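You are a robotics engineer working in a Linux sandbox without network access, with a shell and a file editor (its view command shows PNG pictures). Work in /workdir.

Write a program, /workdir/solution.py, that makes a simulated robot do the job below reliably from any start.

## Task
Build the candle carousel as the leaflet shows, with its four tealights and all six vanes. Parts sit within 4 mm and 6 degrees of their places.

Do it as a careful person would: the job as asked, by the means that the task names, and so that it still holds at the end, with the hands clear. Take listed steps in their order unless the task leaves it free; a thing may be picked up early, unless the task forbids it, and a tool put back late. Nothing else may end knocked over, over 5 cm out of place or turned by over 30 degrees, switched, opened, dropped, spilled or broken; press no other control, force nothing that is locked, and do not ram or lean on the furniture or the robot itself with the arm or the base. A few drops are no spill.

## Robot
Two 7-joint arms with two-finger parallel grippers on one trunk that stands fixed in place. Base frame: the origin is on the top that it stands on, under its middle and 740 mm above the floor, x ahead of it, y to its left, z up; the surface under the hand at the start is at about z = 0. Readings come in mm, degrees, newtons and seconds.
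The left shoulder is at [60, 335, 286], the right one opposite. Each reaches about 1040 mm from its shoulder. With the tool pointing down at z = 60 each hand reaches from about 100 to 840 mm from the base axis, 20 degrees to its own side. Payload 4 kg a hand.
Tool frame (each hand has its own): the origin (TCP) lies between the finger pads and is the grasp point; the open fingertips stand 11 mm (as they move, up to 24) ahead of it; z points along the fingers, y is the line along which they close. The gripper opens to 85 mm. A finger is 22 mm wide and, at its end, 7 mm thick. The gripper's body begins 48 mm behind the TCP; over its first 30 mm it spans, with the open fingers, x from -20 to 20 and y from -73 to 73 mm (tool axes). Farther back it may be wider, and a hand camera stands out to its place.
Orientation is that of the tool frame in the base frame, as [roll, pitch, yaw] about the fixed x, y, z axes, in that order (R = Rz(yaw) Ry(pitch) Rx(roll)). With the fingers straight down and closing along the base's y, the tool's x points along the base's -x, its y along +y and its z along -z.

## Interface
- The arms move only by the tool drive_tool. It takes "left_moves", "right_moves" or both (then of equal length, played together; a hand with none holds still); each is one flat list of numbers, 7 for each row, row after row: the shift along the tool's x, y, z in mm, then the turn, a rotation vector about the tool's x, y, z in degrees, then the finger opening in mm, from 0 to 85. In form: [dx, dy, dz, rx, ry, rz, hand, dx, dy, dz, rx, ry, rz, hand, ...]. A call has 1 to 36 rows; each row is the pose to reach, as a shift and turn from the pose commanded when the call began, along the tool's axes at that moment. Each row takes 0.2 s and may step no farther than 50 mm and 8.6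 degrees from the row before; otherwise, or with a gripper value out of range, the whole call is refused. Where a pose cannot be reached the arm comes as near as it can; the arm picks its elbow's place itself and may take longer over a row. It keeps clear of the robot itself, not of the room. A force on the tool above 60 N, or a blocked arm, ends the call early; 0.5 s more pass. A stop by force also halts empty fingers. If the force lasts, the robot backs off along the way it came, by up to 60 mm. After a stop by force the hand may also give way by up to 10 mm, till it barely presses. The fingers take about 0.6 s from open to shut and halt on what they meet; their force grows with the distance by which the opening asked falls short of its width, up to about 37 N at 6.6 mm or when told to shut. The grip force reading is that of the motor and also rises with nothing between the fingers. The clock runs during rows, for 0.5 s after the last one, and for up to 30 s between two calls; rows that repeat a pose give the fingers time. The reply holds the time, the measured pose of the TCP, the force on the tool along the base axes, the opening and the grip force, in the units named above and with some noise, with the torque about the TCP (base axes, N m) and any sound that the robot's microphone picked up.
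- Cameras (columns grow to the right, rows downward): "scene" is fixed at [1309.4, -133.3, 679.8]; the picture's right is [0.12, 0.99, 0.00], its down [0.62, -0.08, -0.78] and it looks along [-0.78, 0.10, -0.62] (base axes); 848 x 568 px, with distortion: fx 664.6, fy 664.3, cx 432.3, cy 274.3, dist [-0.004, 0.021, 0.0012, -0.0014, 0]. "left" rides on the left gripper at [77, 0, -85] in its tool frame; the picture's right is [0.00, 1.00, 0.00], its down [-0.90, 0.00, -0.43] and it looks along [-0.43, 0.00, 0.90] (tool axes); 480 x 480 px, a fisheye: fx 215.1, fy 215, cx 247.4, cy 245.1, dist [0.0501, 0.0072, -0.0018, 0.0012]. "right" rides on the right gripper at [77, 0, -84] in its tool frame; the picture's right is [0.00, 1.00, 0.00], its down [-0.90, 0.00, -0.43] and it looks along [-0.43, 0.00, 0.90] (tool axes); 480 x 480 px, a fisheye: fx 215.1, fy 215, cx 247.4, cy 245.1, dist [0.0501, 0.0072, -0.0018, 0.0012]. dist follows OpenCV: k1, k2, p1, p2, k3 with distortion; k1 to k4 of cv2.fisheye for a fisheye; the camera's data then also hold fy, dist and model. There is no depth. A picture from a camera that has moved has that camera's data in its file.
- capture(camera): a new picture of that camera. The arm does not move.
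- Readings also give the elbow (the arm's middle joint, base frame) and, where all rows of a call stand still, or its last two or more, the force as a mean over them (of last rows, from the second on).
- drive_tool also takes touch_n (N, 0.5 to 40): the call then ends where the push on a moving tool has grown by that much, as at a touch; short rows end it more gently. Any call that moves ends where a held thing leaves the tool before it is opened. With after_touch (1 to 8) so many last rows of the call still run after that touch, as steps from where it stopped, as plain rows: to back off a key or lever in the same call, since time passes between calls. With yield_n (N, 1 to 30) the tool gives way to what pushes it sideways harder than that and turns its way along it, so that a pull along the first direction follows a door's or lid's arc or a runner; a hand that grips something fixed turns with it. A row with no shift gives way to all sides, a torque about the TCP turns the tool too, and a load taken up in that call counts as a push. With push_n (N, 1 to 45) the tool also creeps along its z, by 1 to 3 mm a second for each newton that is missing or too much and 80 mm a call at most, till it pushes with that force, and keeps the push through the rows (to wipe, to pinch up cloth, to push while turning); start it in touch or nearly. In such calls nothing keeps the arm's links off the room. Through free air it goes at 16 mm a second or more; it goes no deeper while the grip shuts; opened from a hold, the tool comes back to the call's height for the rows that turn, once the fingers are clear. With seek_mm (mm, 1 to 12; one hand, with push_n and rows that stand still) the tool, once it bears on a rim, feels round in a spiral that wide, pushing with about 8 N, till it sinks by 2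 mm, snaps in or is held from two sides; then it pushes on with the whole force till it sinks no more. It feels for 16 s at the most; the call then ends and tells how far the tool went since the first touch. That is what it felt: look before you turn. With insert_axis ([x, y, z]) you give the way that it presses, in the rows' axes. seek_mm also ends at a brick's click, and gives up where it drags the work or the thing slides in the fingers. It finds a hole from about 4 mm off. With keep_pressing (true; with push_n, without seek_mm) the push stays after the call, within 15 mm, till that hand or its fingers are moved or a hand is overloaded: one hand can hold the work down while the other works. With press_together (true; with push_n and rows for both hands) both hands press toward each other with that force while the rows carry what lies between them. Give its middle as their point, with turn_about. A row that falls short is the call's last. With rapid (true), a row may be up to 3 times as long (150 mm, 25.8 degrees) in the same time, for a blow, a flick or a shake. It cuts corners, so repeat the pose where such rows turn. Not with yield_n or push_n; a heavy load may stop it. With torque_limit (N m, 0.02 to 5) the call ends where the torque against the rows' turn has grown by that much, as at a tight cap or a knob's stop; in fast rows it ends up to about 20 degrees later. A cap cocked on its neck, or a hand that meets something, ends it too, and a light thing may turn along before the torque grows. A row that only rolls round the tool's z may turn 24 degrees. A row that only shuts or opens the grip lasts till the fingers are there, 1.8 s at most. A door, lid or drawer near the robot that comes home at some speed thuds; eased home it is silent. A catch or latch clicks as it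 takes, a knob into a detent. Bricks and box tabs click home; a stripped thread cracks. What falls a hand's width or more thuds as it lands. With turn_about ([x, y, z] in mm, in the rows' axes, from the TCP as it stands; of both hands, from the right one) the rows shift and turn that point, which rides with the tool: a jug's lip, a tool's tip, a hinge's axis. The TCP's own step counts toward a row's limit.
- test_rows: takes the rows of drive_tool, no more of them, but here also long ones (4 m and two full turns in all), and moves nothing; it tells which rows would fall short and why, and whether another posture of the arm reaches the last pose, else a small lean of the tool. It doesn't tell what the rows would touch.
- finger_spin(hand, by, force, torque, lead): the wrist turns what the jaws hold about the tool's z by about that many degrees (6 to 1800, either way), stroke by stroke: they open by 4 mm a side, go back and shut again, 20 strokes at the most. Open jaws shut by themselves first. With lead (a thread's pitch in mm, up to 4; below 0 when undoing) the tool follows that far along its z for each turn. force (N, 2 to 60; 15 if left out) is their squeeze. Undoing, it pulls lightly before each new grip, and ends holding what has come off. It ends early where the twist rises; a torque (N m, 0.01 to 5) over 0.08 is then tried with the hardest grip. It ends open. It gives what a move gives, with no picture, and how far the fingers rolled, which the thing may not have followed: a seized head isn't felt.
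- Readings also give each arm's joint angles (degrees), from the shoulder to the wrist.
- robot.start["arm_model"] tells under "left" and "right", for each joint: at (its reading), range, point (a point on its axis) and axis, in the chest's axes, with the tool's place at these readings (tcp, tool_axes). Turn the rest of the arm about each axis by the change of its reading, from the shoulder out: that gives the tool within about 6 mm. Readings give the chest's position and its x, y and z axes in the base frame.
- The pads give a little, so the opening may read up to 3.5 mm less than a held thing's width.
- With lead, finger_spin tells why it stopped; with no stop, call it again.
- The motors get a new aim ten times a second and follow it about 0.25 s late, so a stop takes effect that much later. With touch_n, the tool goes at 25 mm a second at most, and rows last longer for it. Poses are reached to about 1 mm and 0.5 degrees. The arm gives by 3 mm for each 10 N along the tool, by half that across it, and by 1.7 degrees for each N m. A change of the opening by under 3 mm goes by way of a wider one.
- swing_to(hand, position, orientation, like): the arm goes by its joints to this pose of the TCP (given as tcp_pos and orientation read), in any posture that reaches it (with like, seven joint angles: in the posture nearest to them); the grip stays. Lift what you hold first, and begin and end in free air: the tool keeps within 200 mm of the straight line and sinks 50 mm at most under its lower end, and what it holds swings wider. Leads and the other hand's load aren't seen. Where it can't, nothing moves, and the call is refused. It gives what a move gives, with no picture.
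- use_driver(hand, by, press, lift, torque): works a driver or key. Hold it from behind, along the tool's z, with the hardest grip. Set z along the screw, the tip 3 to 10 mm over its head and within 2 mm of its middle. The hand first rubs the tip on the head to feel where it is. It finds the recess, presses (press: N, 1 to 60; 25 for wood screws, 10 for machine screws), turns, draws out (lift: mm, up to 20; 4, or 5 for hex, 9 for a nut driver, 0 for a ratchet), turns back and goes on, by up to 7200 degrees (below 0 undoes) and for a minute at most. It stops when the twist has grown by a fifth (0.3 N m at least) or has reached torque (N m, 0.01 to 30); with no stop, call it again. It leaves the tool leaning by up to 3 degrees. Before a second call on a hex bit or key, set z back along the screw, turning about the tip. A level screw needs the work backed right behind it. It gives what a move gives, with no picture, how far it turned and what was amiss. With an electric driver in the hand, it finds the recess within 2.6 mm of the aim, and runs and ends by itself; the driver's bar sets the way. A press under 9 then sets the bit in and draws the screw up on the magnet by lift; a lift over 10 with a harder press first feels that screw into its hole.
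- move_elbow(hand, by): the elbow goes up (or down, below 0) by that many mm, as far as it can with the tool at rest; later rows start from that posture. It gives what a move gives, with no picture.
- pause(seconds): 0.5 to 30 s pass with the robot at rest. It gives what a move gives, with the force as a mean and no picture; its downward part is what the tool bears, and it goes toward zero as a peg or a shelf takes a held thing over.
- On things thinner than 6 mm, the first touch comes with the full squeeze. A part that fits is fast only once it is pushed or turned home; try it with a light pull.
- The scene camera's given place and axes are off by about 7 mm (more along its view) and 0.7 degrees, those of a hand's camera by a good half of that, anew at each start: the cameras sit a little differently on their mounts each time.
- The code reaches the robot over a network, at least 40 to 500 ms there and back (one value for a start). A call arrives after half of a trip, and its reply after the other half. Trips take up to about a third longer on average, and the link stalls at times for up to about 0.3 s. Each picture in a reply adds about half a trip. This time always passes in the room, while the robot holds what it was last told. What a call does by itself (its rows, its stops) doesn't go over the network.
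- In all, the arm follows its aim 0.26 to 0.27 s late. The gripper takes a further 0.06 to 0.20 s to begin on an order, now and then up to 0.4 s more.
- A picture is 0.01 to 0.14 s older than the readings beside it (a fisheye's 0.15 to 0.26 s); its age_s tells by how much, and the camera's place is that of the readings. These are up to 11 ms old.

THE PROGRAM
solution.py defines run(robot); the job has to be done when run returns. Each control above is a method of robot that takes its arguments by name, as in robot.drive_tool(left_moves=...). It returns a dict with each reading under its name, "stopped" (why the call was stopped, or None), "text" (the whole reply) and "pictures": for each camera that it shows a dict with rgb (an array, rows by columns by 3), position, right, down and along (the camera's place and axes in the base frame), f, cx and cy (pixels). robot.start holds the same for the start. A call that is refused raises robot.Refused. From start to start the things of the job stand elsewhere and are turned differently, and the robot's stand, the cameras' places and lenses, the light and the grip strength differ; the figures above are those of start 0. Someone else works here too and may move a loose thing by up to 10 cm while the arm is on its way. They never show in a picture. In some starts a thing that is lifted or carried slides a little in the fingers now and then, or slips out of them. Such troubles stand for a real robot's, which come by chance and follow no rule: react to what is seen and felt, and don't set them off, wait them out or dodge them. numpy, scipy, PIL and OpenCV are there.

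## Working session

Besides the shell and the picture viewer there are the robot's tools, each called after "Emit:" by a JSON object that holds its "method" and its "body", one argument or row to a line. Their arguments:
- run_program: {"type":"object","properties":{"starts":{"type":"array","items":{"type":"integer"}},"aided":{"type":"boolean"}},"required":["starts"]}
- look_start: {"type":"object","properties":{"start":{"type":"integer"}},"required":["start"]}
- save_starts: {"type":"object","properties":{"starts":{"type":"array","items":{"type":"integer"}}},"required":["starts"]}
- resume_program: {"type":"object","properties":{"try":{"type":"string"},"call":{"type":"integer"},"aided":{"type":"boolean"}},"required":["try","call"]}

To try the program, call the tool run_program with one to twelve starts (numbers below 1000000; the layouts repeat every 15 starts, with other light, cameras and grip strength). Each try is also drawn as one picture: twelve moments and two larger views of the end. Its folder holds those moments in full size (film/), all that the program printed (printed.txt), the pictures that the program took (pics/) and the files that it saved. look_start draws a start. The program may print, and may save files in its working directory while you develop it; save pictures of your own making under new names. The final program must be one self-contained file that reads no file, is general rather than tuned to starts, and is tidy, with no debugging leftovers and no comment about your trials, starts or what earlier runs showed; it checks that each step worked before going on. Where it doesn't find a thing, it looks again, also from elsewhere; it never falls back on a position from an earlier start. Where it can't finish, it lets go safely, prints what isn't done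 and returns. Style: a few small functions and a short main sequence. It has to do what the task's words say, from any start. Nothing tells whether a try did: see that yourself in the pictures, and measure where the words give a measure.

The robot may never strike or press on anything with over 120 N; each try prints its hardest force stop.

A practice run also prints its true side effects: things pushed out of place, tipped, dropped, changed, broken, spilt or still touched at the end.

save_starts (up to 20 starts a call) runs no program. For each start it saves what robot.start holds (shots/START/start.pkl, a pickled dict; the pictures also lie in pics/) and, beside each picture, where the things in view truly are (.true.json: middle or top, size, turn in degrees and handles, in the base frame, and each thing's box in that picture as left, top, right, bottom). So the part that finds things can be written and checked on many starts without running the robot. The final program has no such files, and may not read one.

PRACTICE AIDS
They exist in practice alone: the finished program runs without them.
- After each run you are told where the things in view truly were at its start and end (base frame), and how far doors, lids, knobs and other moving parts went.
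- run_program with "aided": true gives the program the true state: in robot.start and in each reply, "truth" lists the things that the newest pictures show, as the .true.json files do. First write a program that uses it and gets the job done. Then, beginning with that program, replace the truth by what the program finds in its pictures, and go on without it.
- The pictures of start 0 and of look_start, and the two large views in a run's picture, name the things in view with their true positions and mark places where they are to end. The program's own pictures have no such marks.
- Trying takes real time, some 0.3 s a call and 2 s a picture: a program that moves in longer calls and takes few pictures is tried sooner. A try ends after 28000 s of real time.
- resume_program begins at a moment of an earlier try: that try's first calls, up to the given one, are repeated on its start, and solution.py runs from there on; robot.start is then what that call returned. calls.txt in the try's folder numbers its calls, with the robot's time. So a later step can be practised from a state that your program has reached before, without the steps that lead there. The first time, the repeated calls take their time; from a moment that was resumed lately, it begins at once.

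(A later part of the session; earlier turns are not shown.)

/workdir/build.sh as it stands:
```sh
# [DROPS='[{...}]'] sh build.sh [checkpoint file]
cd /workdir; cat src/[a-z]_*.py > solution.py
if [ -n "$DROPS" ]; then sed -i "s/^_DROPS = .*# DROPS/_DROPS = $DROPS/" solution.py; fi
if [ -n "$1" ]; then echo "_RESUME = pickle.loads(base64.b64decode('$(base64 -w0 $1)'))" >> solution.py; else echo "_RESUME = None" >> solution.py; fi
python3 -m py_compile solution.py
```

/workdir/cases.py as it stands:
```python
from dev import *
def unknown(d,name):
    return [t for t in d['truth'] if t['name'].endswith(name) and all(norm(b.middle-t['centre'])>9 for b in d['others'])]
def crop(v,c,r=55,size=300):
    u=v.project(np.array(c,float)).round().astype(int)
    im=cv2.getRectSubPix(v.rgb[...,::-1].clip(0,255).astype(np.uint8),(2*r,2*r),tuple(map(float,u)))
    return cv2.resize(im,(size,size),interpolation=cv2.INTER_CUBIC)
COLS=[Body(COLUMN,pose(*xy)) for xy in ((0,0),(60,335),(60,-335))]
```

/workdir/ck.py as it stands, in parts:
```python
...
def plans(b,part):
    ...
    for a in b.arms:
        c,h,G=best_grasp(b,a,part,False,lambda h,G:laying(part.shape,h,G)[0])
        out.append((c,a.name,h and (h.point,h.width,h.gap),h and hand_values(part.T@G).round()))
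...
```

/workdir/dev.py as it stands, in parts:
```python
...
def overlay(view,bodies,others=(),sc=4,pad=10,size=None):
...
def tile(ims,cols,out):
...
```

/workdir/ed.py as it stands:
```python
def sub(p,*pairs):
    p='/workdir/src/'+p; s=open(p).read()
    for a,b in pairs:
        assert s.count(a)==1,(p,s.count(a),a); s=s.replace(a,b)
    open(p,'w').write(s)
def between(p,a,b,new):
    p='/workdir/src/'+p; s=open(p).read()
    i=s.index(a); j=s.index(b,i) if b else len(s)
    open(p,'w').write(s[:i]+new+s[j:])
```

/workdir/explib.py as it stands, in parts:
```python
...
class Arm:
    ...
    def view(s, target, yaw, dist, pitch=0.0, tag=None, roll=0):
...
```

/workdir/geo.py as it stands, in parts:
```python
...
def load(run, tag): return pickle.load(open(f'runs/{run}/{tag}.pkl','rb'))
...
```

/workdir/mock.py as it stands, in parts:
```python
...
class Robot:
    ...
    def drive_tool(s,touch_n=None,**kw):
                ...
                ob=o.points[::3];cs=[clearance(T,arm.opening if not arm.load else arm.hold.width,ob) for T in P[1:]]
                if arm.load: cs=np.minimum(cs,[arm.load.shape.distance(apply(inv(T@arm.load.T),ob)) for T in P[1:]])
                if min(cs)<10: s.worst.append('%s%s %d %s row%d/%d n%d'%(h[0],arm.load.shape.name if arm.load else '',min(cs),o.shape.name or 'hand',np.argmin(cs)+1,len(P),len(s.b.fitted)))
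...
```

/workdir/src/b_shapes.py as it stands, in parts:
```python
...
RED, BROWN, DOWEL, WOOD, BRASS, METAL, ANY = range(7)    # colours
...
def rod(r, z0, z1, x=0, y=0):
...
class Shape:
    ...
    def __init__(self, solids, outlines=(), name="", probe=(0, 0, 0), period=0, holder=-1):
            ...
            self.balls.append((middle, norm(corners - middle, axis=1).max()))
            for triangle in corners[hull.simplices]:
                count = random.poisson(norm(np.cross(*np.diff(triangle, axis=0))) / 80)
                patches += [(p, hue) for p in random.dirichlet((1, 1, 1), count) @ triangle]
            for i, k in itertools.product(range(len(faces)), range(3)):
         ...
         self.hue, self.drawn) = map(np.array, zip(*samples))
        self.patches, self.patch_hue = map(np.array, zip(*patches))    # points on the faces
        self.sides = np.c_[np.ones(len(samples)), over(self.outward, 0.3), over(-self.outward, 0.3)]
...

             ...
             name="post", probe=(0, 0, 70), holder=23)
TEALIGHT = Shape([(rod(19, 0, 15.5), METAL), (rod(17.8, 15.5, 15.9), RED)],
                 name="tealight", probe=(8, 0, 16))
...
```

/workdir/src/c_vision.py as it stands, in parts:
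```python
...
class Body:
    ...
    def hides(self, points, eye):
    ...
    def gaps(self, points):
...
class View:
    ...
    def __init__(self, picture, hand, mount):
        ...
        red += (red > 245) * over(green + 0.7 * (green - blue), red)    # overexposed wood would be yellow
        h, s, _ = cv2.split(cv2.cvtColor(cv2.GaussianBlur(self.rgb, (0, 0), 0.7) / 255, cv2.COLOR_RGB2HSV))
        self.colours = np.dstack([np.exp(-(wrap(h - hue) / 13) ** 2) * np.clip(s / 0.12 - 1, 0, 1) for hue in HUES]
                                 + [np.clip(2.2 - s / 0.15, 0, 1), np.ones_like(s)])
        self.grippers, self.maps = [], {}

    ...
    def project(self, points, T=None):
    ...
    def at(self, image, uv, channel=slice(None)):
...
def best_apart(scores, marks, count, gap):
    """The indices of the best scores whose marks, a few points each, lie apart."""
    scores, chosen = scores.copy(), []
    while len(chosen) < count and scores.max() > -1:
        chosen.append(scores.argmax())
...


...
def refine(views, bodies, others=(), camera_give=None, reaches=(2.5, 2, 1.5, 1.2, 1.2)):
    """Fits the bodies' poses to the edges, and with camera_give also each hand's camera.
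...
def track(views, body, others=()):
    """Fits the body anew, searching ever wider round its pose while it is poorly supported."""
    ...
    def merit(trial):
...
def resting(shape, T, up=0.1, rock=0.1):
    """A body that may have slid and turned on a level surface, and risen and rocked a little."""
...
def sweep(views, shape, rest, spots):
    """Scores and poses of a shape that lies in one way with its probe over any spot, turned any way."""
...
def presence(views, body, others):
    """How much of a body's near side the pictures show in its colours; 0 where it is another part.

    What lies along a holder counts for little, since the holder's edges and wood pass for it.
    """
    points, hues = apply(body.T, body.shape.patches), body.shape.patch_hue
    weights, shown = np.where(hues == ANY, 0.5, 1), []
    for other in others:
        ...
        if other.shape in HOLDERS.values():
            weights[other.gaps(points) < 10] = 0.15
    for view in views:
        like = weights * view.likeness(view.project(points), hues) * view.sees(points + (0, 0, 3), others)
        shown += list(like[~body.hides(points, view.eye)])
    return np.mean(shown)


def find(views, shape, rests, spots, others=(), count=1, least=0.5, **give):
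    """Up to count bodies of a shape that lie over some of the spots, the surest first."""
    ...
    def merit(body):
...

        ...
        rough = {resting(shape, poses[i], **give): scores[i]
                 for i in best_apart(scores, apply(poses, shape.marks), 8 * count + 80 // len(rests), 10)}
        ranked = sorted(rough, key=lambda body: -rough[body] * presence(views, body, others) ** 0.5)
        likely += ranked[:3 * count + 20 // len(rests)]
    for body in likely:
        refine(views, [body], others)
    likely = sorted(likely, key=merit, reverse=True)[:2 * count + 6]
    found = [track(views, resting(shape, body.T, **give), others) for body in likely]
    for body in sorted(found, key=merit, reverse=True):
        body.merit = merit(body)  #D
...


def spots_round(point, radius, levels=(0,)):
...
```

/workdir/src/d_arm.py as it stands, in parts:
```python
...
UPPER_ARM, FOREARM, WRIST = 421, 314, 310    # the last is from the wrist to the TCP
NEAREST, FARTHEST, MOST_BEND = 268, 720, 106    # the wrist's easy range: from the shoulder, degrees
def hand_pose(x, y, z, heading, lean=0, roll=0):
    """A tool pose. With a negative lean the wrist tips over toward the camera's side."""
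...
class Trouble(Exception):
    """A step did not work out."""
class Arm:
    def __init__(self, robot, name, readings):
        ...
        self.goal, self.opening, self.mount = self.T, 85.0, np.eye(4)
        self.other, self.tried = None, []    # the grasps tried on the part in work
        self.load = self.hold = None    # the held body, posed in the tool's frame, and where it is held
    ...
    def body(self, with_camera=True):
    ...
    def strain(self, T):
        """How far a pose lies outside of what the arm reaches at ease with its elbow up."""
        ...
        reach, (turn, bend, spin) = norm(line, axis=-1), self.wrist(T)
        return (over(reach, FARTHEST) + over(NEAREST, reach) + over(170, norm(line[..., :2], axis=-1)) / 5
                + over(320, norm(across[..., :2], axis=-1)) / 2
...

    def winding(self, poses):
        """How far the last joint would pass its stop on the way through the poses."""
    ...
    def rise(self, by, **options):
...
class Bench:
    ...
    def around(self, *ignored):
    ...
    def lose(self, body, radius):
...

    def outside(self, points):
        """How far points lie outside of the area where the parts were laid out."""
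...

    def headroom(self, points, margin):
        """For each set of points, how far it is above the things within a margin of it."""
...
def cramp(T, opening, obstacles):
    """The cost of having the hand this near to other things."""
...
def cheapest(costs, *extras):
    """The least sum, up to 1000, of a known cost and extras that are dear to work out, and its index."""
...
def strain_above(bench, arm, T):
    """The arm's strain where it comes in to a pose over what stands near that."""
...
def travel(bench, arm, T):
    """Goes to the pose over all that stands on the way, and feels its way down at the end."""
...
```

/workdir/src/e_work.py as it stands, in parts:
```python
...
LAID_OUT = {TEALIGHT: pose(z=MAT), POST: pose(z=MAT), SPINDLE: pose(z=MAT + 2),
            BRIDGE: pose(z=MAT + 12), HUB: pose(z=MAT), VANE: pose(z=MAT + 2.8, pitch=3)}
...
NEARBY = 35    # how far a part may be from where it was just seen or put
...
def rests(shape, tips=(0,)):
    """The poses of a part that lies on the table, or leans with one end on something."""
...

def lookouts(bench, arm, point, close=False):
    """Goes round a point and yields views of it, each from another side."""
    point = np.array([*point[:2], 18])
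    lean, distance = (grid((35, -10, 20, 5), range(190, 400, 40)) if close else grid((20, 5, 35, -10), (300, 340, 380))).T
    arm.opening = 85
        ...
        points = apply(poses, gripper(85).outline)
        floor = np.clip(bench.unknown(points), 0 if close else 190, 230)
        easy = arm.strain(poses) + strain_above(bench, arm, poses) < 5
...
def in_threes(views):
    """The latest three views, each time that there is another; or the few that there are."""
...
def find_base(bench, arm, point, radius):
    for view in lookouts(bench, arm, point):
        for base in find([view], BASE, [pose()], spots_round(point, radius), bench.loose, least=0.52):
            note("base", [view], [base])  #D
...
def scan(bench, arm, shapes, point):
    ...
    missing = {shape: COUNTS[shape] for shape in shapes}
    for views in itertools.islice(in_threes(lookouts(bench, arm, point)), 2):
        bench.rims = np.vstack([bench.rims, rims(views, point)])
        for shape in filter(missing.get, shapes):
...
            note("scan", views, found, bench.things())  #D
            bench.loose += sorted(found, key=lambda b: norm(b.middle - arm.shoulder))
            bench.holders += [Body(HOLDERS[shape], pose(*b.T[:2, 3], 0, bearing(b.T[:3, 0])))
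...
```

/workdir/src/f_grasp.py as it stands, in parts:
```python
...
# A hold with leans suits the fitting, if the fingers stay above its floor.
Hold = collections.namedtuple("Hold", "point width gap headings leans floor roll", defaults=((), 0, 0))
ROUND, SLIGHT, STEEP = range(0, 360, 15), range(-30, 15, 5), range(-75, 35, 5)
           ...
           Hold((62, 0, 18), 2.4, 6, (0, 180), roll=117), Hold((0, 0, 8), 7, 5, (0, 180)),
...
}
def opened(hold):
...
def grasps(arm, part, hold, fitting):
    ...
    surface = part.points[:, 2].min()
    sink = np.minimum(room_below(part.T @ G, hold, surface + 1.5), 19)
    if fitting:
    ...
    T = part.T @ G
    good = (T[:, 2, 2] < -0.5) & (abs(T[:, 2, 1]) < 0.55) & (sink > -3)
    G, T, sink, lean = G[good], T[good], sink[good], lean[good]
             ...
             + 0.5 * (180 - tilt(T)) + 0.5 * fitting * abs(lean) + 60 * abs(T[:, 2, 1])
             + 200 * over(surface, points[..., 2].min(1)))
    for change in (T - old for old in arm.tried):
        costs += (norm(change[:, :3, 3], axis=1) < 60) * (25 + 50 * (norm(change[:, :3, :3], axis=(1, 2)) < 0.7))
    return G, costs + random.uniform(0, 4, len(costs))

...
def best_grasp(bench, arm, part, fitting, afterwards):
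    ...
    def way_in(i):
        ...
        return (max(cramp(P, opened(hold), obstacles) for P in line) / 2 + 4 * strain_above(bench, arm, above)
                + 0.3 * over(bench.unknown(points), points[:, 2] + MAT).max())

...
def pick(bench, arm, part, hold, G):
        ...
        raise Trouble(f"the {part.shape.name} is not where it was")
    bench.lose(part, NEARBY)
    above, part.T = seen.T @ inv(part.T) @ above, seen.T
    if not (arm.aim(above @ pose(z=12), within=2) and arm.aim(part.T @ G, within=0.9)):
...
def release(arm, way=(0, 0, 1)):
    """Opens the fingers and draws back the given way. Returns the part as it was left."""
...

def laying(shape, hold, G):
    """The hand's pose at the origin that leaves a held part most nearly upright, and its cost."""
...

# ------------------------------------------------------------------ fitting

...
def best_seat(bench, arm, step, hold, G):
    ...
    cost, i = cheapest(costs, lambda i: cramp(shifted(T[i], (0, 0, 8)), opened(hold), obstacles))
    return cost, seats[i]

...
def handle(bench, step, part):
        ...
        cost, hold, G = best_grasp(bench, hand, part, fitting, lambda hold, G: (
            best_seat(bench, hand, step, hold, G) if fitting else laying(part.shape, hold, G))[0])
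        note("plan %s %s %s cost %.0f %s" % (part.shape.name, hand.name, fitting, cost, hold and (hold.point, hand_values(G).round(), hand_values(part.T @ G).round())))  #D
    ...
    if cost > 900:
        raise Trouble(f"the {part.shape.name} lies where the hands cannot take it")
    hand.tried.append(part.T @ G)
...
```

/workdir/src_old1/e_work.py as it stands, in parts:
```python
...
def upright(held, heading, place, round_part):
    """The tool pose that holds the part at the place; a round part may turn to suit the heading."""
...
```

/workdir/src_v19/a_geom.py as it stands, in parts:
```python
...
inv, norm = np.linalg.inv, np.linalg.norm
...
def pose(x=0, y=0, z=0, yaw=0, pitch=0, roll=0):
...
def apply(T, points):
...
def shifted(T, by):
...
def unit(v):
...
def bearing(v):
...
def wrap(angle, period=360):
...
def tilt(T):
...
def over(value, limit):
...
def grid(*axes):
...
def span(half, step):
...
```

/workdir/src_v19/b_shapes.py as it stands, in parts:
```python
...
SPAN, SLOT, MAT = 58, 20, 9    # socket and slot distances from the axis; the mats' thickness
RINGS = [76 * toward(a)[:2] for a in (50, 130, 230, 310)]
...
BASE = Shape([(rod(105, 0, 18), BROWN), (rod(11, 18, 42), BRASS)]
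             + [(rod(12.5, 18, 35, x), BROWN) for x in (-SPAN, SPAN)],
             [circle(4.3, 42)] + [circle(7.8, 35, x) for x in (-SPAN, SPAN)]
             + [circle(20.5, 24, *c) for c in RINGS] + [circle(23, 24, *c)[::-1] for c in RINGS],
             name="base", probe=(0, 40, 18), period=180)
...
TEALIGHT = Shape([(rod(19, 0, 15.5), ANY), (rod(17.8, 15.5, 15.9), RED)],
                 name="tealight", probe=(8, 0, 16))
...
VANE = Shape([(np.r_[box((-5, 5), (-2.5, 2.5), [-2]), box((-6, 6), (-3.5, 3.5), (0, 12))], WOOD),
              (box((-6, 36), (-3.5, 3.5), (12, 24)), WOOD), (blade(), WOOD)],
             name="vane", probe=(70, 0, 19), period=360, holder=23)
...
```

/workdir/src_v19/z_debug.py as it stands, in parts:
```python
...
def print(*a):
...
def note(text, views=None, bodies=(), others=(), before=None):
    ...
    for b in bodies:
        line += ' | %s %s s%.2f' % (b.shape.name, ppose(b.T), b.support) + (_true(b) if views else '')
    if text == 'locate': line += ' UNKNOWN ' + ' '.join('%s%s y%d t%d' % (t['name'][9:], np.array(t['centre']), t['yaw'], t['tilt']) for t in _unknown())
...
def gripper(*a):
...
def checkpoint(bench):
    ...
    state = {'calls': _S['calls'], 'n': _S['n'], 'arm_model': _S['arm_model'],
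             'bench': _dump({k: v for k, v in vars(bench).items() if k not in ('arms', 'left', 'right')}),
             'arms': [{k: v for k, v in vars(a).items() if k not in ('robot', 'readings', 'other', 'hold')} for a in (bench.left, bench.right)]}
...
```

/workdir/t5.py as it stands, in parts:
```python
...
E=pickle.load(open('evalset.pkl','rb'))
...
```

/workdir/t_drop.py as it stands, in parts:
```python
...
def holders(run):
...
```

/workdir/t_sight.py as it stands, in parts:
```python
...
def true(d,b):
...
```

View /workdir/v/e.png

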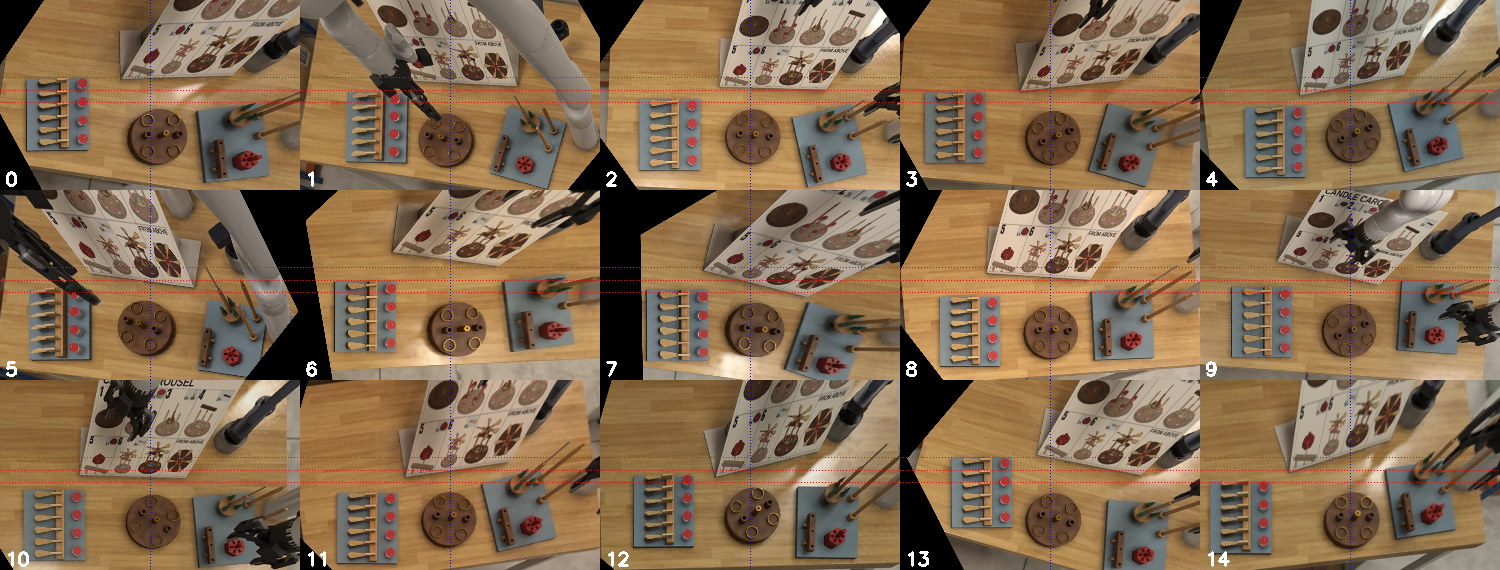

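```bash
cd /workdir && cat > e1.py <<'E'
from ed import *
between('d_arm.py',"    def outside(self, points):","    def headroom(",'''    def outside(self, points, behind=0):
        """How far points lie outside of the area of the parts, its back side drawn in by so much."""
        if self.area is None:
            return np.full(points.shape[:-1], np.inf)
        back = self.area[:, :2] @ unit(self.right.shoulder - self.base.middle)[:2] > 0.8
        return (points[..., :2] @ self.area[:, :2].T + self.area[:, 2] + behind * back).max(-1)

    def unknown(self, points):
        """The height up to which other things may stand; the leaflet is close behind the parts."""
        return np.clip(1.7 * (self.outside(points, 70) - 70), MAT, 280)

''')
sub('d_arm.py',
("""        return (over(reach, FARTHEST) +""","""        backward = over(FOREARM + 15, norm(line - (0, 0, UPPER_ARM), axis=-1)) * (self.side < 0)    # to the shelf
        return (backward + over(reach, FARTHEST) +"""),
("    def winding(self","""    def repeats(self, T):
        \"\"\"The cost of poses that are like those tried before.\"\"\"
        changes = np.reshape(self.tried, (-1, 1, 4, 4)) - T
        same_way = norm(changes[..., :3, :3], axis=(2, 3)) < 0.7
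        return ((norm(changes[..., :3, 3], axis=2) < 60) * (25 + 50 * same_way)).sum(0)

    def winding(self"""),
("# the grasps tried on","# the poses tried with"))
sub('e_work.py',("def lookouts(bench, arm, point, close=False):","def lookouts(bench, arm, point, close=False, high_enough=280):"),
 ("0 if close else 190, 230)","0 if close else 190, high_enough)"),("(300, 340, 380))","range(300, 430, 40))"),
 ("for view in lookouts(bench, arm, point):","for view in lookouts(bench, arm, point, high_enough=230):"),
 ("in_threes(lookouts(bench, arm, point)), 2)","in_threes(lookouts(bench, arm, point, high_enough=230)), 2)"))
sub('f_grasp.py',
 ('leans floor roll", defaults=((), 0, 0))','leans floor roll sink", defaults=((), 0, 0, 19))'),
 ("Hold((22, 0, 18), 7, 5, (0, 180)), Hold((82, 0, 18), 36, 5, (0, 180), roll=27)],","Hold((22, 0, 18), 7, 5, (0, 180)), Hold((82, 0, 18), 36, 5, (0, 180), roll=27),\n           Hold((0, 0, -2), 12, 5, (90, 270), sink=5)],"),
 ("surface + 1.5), 19)","surface + 1.5), hold.sink)"),("abs(T[:, 2, 1]) < 0.55","abs(T[:, 2, 1]) < 0.68"),
 ("""             + 200 * over(surface, points[..., 2].min(1)))
    for change in (T - old for old in arm.tried):
        costs += (norm(change[:, :3, 3], axis=1) < 60) * (25 + 50 * (norm(change[:, :3, :3], axis=(1, 2)) < 0.7))
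""","""             + 200 * over(surface, points[..., 2].min(1)) + arm.repeats(T))
"""),
 ("+ 0.3 * over(bench.unknown(points), points[:, 2] + MAT).max())","+ over(bench.unknown(points), points[:, 2] + MAT).max())"),
 ("""        raise Trouble(f"the {part.shape.name} lies where""","""        bench.lose(part, NEARBY)
        raise Trouble(f"the {part.shape.name} lies where"""),
 ("else laying(part.shape, hold, G))[0])","else layings(part.shape, hold, G))[0].min())"),
 ("    return cost, seats[i]","    return np.array(cost), seats[i]"))
between('f_grasp.py',"def laying(","# ------------------------------------------------------------------ fitting",'''def layings(shape, hold, G):
    """Hand poses that leave a held part at the origin, and their costs: less where it ends upright."""
    T = hand_pose(0, 0, 0, 0, *grid(span(60, 10), span(60, 10)).T)
    P = T @ inv(G)
    hand, part = apply(T, gripper(opened(hold)).outline), apply(P, shape.outline)
    level = np.minimum(hand[..., 2].min(1) - 2, part[..., 2].min(1))
    fall, middle = part[..., 2].min(1) - level, apply(P, shape.middle)
    askew = tilt(P @ pose(roll=15 * (shape is VANE)))    # a vane rights itself best from this side
    costs = (0.4 * askew + 30 * (askew > 33) + (middle[:, 2] - level) * (askew > 8) + 2 * fall
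             + 0.3 * (180 - tilt(T)) + 5 * over(118, tilt(T)))
    return costs, shifted(T, -np.c_[middle[:, :2], level])


def set_down(bench, arm):
    """Lays the held part on a free spot, as nearly upright as the arm can turn it there."""
    costs, T = layings(arm.load.shape, arm.hold, inv(arm.load.T))
    ways = [*np.argsort(costs)[:4], *(np.argmin(costs + 999 * (tilt(T) < least)) for least in (135, 150, 175))]
    spots = grid(span(400, 20), span(400, 20), [0]) + bench.base.T[:3, 3]
    spots = spots[bench.outside(spots) < 0]
    room = cKDTree(np.vstack([bench.rims, *(b.points for b in bench.around())])[:, :2]).query(spots[:, :2])[0]
    way, spot, heading = grid(np.unique(ways), np.argsort(-room)[:50], range(0, 360, 15)).astype(int).T
    poses, obstacles = pose(*spots[spot].T, heading) @ T[way], bench.obstacles()
    costs = 2 * costs[way] + 2 * over(min(room.max(), 70), room[spot]) + 4 * arm.strain(poses) + arm.repeats(poses)

    def surroundings(i):
        points = apply(poses[i], gripper(60).outline)
        return (3 * strain_above(bench, arm, poses[i]) + 3 * over(bench.unknown(points), points[:, 2] + MAT).max()
                + 3 * max(cramp(P, 60, obstacles) for P in shifted(poses[i], [(0, 0, 10), (0, 0, 70), (0, 0, 130)])))

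    T = poses[cheapest(costs - costs.min(), surroundings)[1]]
    arm.tried.append(T)
    travel(bench, arm, shifted(T, (0, 0, 30)))
    arm.rise(-30, step=3, touch_n=2.5)
    bench.lose(release(arm, unit(np.array([0, 0, 0.5]) - T[:3, 2])), NEARBY)


''')
sub('z_debug.py',("if k not in ('arms', 'left', 'right')})","if k not in ('arms', 'left', 'right', 'lost')})"))
E
python3 e1.py; sed -i 's/arm.load.shape.distance(apply(inv(T@arm.load.T),ob))/arm.load.shape.gaps(apply(inv(T@arm.load.T),ob)).min()/' mock.py; sed -i 's/laying(part.shape,h,G)\[0\]/layings(part.shape,h,G)[0].min()/' ck.py; cat o1.txt o2.txt | tr '\n' ';'; cat o3.txt o4.txt
```

```text
0 bridge t6 far 0.90(dz0 t6) 0.54X 18s;1 bridge t6 near 0.94(dz0 t6) 17s;4 tealight t13 far 0.68(dz-3 t1) 0.28X 0.27X 16s;5 tealight t11 near 0.68(dz-1 t9) 17s;6 tealight t0 far 0.76(dz3 t1) 0.50X 0.48X 15s;7 tealight t0 near 0.67(dz-1 t3) 16s;13 spindle t30 far 0.87(dz-2 t30) 0.50X 0.42X 32s;14 spindle t30 near 0.86(dz-1 t29) 23s;15 hub t10 far 0.98(dz0 t9) 19s;16 hub t10 near 0.95(dz0 t8) 17s;45 hub t0 far 0.93(dz1 t0) 23s;46 tealight t0 far 0.76(dz3 t0) 0.29X 16s;59 tealight t0 far 0.87(dz0 t8) 0.49X 0.42X 15s;60 tealight t0 near 0.65(dz-1 t4) 0.59(dz7 t7) 17s;61 tealight t90 near 0.43(dz0 t90) 17s;62 tealight t90 far 0.54(dz-2 t91) 0.43X 0.42X 15s;63 hub t23 far 0.87(dz-4 t13) 22s;64 hub t23 near 0.93(dz0 t22) 16s;67 tealight t0 far 0.82(dz-4 t4) 0.45X 0.40X 12s;68 tealight t0 near 0.69(dz1 t2) 14s;69 tealight t0 far 0.70(dz3 t0) 0.50X 0.49X 14s;70 tealight t0 near 0.65(dz0 t4) 16s;cat: o3.txt: No such file or directory
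cat: o4.txt: No such file or directory
```

```bash
cd /workdir && cat > t6.py <<'E'
from t5 import *
ims=[]
for k in (61,60,70,62):
    run,n,name,c,yaw,t,far=E[k];d=load(run,n);others=d['others']+COLS+holders(run);views=d['views'];sh=TEALIGHT
    b=find(views,sh,[rests(sh)[t>45]],spots_round(c,12,(0,9)),others,1,0.1,up=2,rock=3)[0]
    P=apply(b.T,sh.patches);print(k,'%.2f %.2f %.2f'%(b.support,b.all_round,presence(views,b,others)),ppose(b.T))
    for v in views:
        vis=~b.hides(P,v.eye)&(sh.patch_hue==METAL);hsv=cv2.cvtColor(v.rgb/255,cv2.COLOR_RGB2HSV)
        print('   ',vis.sum(),(~b.hides(P,v.eye)).sum(),np.percentile(v.at(hsv,v.project(P[vis]))[:,1],(25,50,75)),end='')
    print();ims+=[overlay(v,[b],others,size=240,pad=8) for v in views]
tile(ims,6,'v/e.png')
E
python3 t6.py
```

```text
61 0.66 0.62 0.36 (688.77 -36.12 19.14 | 49.1 85.2 -82.1)
    60 112 [0.19 0.27 0.37]    51 89 [0.11 0.18 0.21]    66 69 [0.26 0.33 0.36]
60 0.67 0.65 0.69 (588.27 -237.16 6.87 | -0.0 -3.5 1.6)
    52 104 [0.2  0.41 0.51]    52 104 [0.2  0.36 0.48]    45 97 [0.17 0.45 0.49]
70 0.76 0.74 0.59 (598.33 -153.77 -0.68 | -0.0 -4.3 1.9)
    51 103 [0.3  0.52 0.53]    41 93 [0.26 0.52 0.52]    42 94 [0.26 0.53 0.54]
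62 0.67 0.65 0.46 (688.24 -36.31 17.18 | 169.0 88.7 37.6)
    61 113 [0.16 0.23 0.3 ]    61 113 [0.11 0.15 0.17]    66 73 [0.23 0.26 0.29]
```

View /workdir/v/e.png

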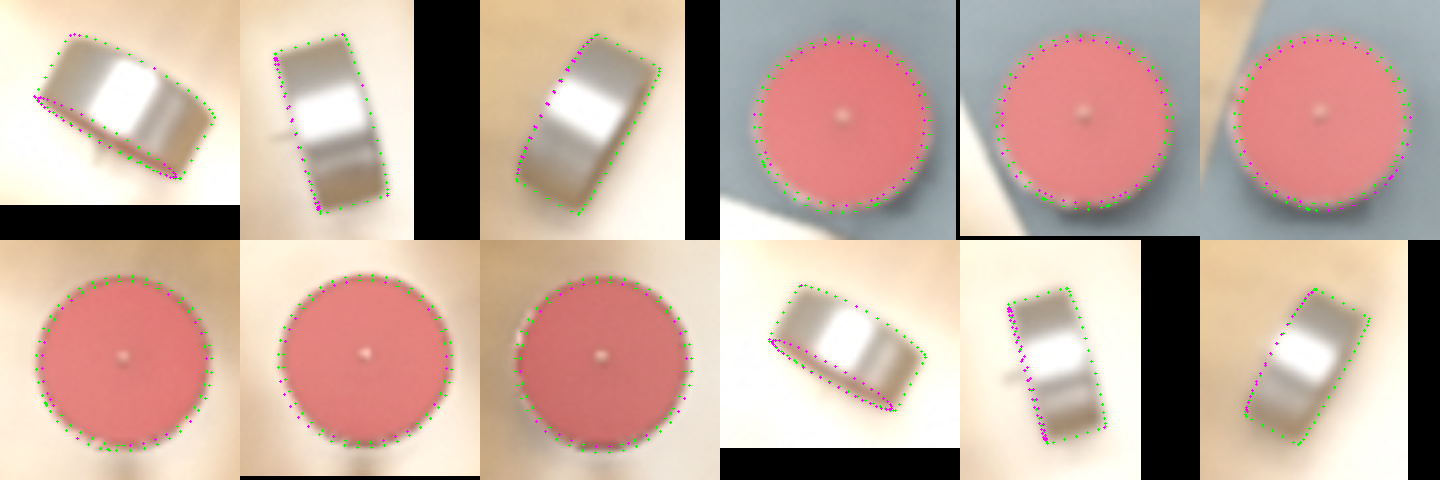

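```bash
cd /workdir && cat > e1.py <<'E'
from ed import *
sub('b_shapes.py',("rod(17.8, 15.5, 15.9)","rod(17.8, 12, 15.9)"),
 ("for triangle in corners[hull.simplices]:","for triangle, face in zip(corners[hull.simplices], faces):"),
 ("patches += [(p, hue) for p","patches += [(p, face[:3], hue) for p"),
 ("self.patches, self.patch_hue = map","self.patches, self.patch_normal, self.patch_hue = map"))
sub('c_vision.py',("h, s, _ = cv2.split(","h, s, v = cv2.split("),("[np.clip(2.2 - s / 0.15, 0, 1), np.ones_like(s)]","[np.clip(np.minimum(0.46 - s, v - 0.45) / 0.15, 0, 1), np.ones_like(s)]"),
 ("weights, shown = np.where(hues == ANY, 0.5, 1), []","weights, shown, whole = np.where(hues == ANY, 0.5, 1), 0, 1e-6"),
 ("""        shown += list(like[~body.hides(points, view.eye)])
    return np.mean(shown)""","""        facing = (unit(apply(inv(body.T), view.eye) - body.shape.patches) * body.shape.patch_normal).sum(1)
        area = over(facing, 0) * ~body.hides(points, view.eye)
        shown, whole = shown + like @ area, whole + area.sum()
    return shown / whole"""))
E
python3 e1.py; python3 t6.py | grep -v "^  "; cat > t6b.py <<'E'
from t5 import *
for run,n,c in (('019_start101',32,(533,53)),('019_start101',38,(540,65)),('019_start105',14,(497,-59))):
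    d=load(run,n);others=d['others']+COLS;views=d['views'];sh=TEALIGHT
    for b in find(views,sh,rests(sh),spots_round(c,16,(18,27)),others,1,0.0,up=2,rock=3): print('%.2f %.2f %.2f'%(b.merit,b.all_round,presence(views,b,others)),ppose(b.T),[v.at(cv2.cvtColor(v.rgb/255,cv2.COLOR_RGB2HSV),v.project(b.middle)) for v in views][0])
E
python3 t6b.py; cat o1.txt o2.txt | tr '\n' ';' | cut -c1-2000 | sed 's/.*16 hub/16 hub/; s/45 hub.*70 teal//'; cat o3.txt o4.txt
```

```text
61 0.72 0.66 0.88 (688.79 -36.15 19.33 | 68.1 89.0 -63.1)
60 0.72 0.70 0.96 (589.85 -236.09 9.33 | -0.8 -13.7 7.2)
70 0.79 0.78 0.91 (597.70 -154.15 -0.16 | -0.0 -2.0 -0.6)
62 0.76 0.70 0.93 (688.31 -36.22 16.50 | 32.4 87.8 -98.6)
0.82 0.83 0.71 (532.89 53.69 32.40 | -177.3 -1.8 175.2) [22.5   0.3   0.63]
0.85 0.99 0.53 (540.22 64.63 33.26 | 179.2 -0.1 178.8) [21.33  0.34  0.51]
0.12 0.88 0.01 (497.71 -58.59 33.29 | -179.9 -1.9 179.7) [22.86  0.43  0.38]
16 hub t10 near 0.95(dz0 t8) 17s;19 post t77 far 0.88(dz-2 t76) 0.53X 0.47X 23s;20 post t0 far 0.68(dz0 t0) 0.44X 0.44X 35s;23 post t0 near 0.88(dz-1 t0) 0.32X 26s;24 bridge t78 far 0.91(dz-2 t100) 21s;ight t0 near 0.65(dz0 t4) 16s;71 bridge t180 far 0.97(dz1 t1) 17s;72 bridge t180 near 0.97(dz0 t0) 35s;77 spindle t30 far 0.81(dz-1 t30) 0.41X 0.39X 35s;cat: o3.txt: No such file or directory
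```

```bash
cd /workdir && cat > e1.py <<'E'
from ed import *
sub('c_vision.py',("""            weights[other.gaps(points) < 10] = 0.15
""","""            weights[other.gaps(points) < 10] = 0.15
        if other.shape is BASE:
            in_ring = cKDTree(RINGS).query(apply(inv(other.T), points)[:, :2])[0] < 21
            weights[in_ring & (hues == METAL)] = 0.1
"""),("    What lies along a holder counts for little, since the holder's edges and wood pass for it.","    A holder's edges pass for a vane and an empty ring for an upturned tealight, so these count little."))
E
python3 e1.py; python3 t6b.py; sleep 420;  cat o1.txt | tail -n 9 | tr '\n' ';' ; cat o3.txt o4.txt | sed 's/^0.._start//' | tr '\n' ';'
```

```text
0.26 0.81 0.07 (533.11 53.21 34.90 | -179.5 -1.3 177.7) [22.5   0.3   0.63]
0.51 0.99 0.19 (540.14 65.42 36.37 | 178.9 -0.3 -176.0) [21.33  0.34  0.51]
0.09 0.53 0.02 (492.44 -46.84 21.42 | -55.7 63.3 9.4) [24.62  0.43  0.36]
24 bridge t78 far 0.91(dz-2 t100) 21s;32 spindle t30 far 0.79(dz-2 t30) 0.42X 0.40X 47s;33 spindle t43 far 0.56X 0.46X 0.39X 44s;34 spindle t43 near 0.71(dz-3 t43) 0.38X 30s;38 bridge t0 far 0.77(dz0 t0) 19s;39 bridge t0 near 0.87(dz0 t0) 22s;40 post t90 far 0.69(dz-3 t88) 0.41X 21s;42 bridge t9 far 0.92(dz0 t9) 15s;43 bridge t9 near 0.92(dz-2 t8) 20s;104 3 hub 3s 0.95 ;104 4 bridge 10s 0.80 0.37X ;104 5 spindle 7s 0.88 0.33X ;104 6 post 5s 0.83 0.79 0.40X ;104 8 tealight 3s 0.95 0.94 0.92 0.90 ;104 9 vane 20s 0.88 0.85 0.84 0.81 0.79 0.61X 0.59X ;101 3 hub 4s 0.91 ;101 4 bridge 9s 0.74 0.33X ;101 5 spindle 8s 0.83 0.35X ;101 6 post 7s 0.79 0.62 0.40X ;101 8 tealight 5s 0.87 0.81 0.78 0.74 ;101 9 vane 21s 0.81 0.80 0.76 0.75 0.74 0.68 0.50X ;103 3 hub 4s 0.92 ;103 4 bridge 12s 0.70 0.34X ;103 5 spindle 9s 0.72 0.31X ;103 6 post 7s 0.72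 0.61 0.40X ;103 7 post 8s 0.66 0.37X 0.33X ;103 9 tealight 5s 0.87 0.83 0.78 0.71 ;103 10 vane 23s 0.78 0.78 0.77 0.74 0.70 0.66 0.46X ;102 3 hub 5s 0.96 ;102 4 bridge 11s 0.84 0.46X ;102 5 spindle 14s 0.87 0.43X ;102 6 post 11s 0.85 0.76 0.41X ;102 8 tealight 5s 0.92 0.91 0.87 0.87 ;102 9 vane 25s 0.86 0.83 0.81 0.81 0.77 0.70 0.54X ;105 3 hub 5s 0.96 ;105 4 bridge 13s 0.86 0.33X ;105 5 spindle 8s 0.85 0.40X ;105 6 post 7s 0.80 0.70 0.38X ;105 8 tealight 4s 0.96 0.95 0.95 0.92 ;105 9 vane 19s 0.93 0.85 0.85 0.83 0.83 0.77 0.61X ;116 3 hub 5s 0.96 ;116 4 bridge 10s 0.98 0.43X ;116 5 spindle 8s 0.88 0.39X ;116 6 post 6s 0.89 0.72 0.44X ;116 8 tealight 3s 0.96 0.96 0.96 0.92 ;116 9 vane 21s 0.85 0.84 0.83 0.81 0.81 0.80 0.56X ;109 3 hub 3s 0.97 ;109 4 bridge 8s 0.96 0.43X ;109 5 spindle 7s 0.87 0.33X ;109 6 post 6s 0.88 0.77 0.48X ;109 8 tealight 4s 0.89 0.88 0.88 0.86 ;109 9 vane 20s 0.84 0.80 0.78 0.76 0.74 0.72 0.53X ;
```

```bash
cd /workdir && cat > e1.py <<'E'
from ed import *
sub('c_vision.py',("""    likely = sorted(likely, key=merit, reverse=True)[:2 * count + 6]
    found = [track(views, resting(shape, body.T, **give), others) for body in likely]
""","""    marks = np.array([apply(body.T, shape.marks) for body in likely])
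    found = [track(views, resting(shape, likely[i].T, **give), others)
             for i in best_apart(np.array([merit(body) for body in likely]), marks, 2 * count + 6, 6)]
"""),("while len(chosen) < count and scores.max() > -1:","while len(chosen) < count and (scores > -1).any():"))
sub('e_work.py',("""            found = find(views, shape, [LAID_OUT[shape]], spots_round(point, 260), bench.around(), missing[shape], 0.6)
""","""            found = find(views, shape, [LAID_OUT[shape]], spots_round(point, 260), bench.around(), missing[shape],
                         least=0.64 if shape is VANE else 0.56)
"""))
E
python3 e1.py; export OMP_NUM_THREADS=1 OPENBLAS_NUM_THREADS=1
(ONLY=vane python3 t_scan.py 019_start104 018_start103 > o3.txt 2>&1; python3 - > o4.txt 2>&1 <<'E'
from cases import *
import re
for f in sorted(glob.glob('runs/01[89]*/log.txt')):
    run=f.split('/')[1];d=load(run,1);r=find(d['views'],BASE,[pose()],spots_round((480,0),220),[],2,0.1)
    print(run[-3:],' '.join('%.2f d%d'%(b.merit,norm(b.middle-d['bodies'][0].middle)) for b in r),end='; ',flush=True)
E
) & timeout 550 python3 mock.py 0 1 2 3 4 5 6 7 8 9 10 11 12 13 14 2>&1 | cut -c1-220; wait; cat o3.txt o4.txt
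```

```text
0 15 15 rows 330 1894 strain 3 [] 37s
1 15 15 rows 322 1873 strain 4 [] 37s
[ 392. -240.  360.] [180.   0. 180.]
[ 400. -250.  328.] [ 171.   -8. -179.]
2 15 15 rows 320 1927 strain 3 [] 30s
3 15 15 rows 324 1891 strain 2 [] 37s
4 15 15 rows 317 1925 strain 2 [] 34s
5 15 15 rows 320 1901 strain 2 ['rvane 5 hand row8/13 n14'] 33s
6 15 15 rows 323 1856 strain 2 [] 31s
7 15 15 rows 316 1895 strain 4 [] 31s
[ 386. -249.  360.] [180.   0. 180.]
[ 394. -260.  334.] [ 170.   -7. -179.]
8 15 15 rows 322 1893 strain 3 [] 25s
9 15 15 rows 330 1940 strain 3 [] 26s
10 15 15 rows 338 1889 strain 3 [] 32s
11 15 15 rows 315 1885 strain 4 ['rvane 9 hand row3/20 n14'] 30s
12 15 15 rows 318 1842 strain 9 [] 32s
[ 392. -241.  360.] [180.   0. 180.]
[ 400. -251.  329.] [ 171.   -8. -179.]
13 15 15 rows 325 1932 strain 3 [] 30s
14 15 15 rows 361 1898 strain 9 [] 35s
019_start104 9 vane 25s 0.88 0.85 0.84 0.82 0.80 0.59X 0.57X 
018_start103 10 vane 24s 0.78 0.77 0.77 0.73 0.70 0.66 0.45X 
103 0.92 d0 0.92 d0; 108 0.94 d0 0.94 d0; 109 0.96 d0 0.96 d0; 111 0.69 d0 0.64 d0; 114 0.68 d0 0.67 d0; 116 0.97 d0 0.97 d0; 100 0.93 d0 0.93 d0; 101 0.77 d0 0.76 d0; 102 0.96 d0 0.95 d0; 104 0.62 d0 0.62 d0; 105 0.91 d0 0.91 d0; 107 0.96 d0 0.96 d0; 
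```

```bash
cd /workdir && sed -i 's/spots_round(point, radius), bench.loose, least=0.52)/spots_round(point, radius), bench.loose, least=0.55, up=4)/' src/e_work.py && cat > t1.py <<'E'
from cases import *
import json,time
t=json.load(open(glob.glob('shots/%d/pics/*scene*.true.json'%(104%15))[0]))['things']
C=np.array([x['centre'] for x in t if x['name'].endswith('vane')])
d=load('019_start104',9);views=d['views'];others=d['others']+COLS
scores, poses = map(np.concatenate, zip(*sweep(views,VANE,LAID_OUT[VANE],spots_round((700,-220),260))))
idx=best_apart(scores, apply(poses, VANE.marks), 144, 10)
B=[resting(VANE,poses[i]) for i in idx];s=np.array([scores[i]*presence(views,b,others)**.5 for i,b in zip(idx,B)])
for r,k in enumerate(np.argsort(-s)):
    b=B[k];e=norm(C-b.middle,axis=1)
    if e.min()<8 and abs(wrap(bearing(b.T[:3,0])+52))<8 and (e.argmin()==5 or r<12):
        refine(views,[b],others);print(r,k,'%.2f %.2f'%(scores[idx[k]],s[k]),e.argmin(),'%.2f'%b.all_round,end=' | ')
print(np.sort(-s)[[20,44]])
E
python3 t1.py
```

```text
44 20 0.45 0.40 5 0.77 | 82 53 0.41 0.35 5 0.52 | 129 111 0.37 0.32 5 0.40 | [-0.43 -0.4 ]
```

```bash
cd /workdir && cat > e1.py <<'E'
from ed import *
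sub('c_vision.py',("8 * count + 80 // len(rests), 10)","10 * count + 90 // len(rests), 10)"),("ranked[:3 * count + 20 // len(rests)]","ranked[:5 * count + 36 // len(rests)]"))
sub('z_debug.py',("line += ' | %s %s s%.2f' % (b.shape.name, ppose(b.T), b.support)","line += ' | %s %s s%.2f' % (b.shape.name, ppose(b.T), b.merit if text in ('locate', 'scan', 'base') else b.support)"))
E
python3 e1.py; grep -n '"found"' src/*.py; DROPS="[dict(tealight=.15,vane=.7,post=.2,bridge=.15,hub=.15,spindle=.15)]" sh build.sh && cat > sumlog.sh <<'E'
# sh sumlog.sh run : the troubles of a run in short
grep -v "^  \|way refused\|^## plan.*True cost [0-9]\{1,2\} \|^## sight\|^## short\|^## pressed\|^## pre-grasp\|^## released\|^## scan\|^## calib\|^## seek cpu\|^## base\|^## inspect\|^## plan" runs/$1/log.txt | sed -E 's/ +/ /g; s/\[ /[/g; s/## CHECKPOINT call ([0-9]+):.* ([a-z])[a-z]+$/CK\1\2/; s/ UNKNOWN.*//; s/## locate /L/; s/ TRUE//g; s/\.[0-9]([] )])/\1/g; s/\.([] ])/\1/g; s/the //g; s/## //' | cut -c1-${W:-95} | uniq -c | sed -E 's/^ +1 //; s/^ +//' | tr '\n' ';'; echo
E
```

```text
(no output)
```

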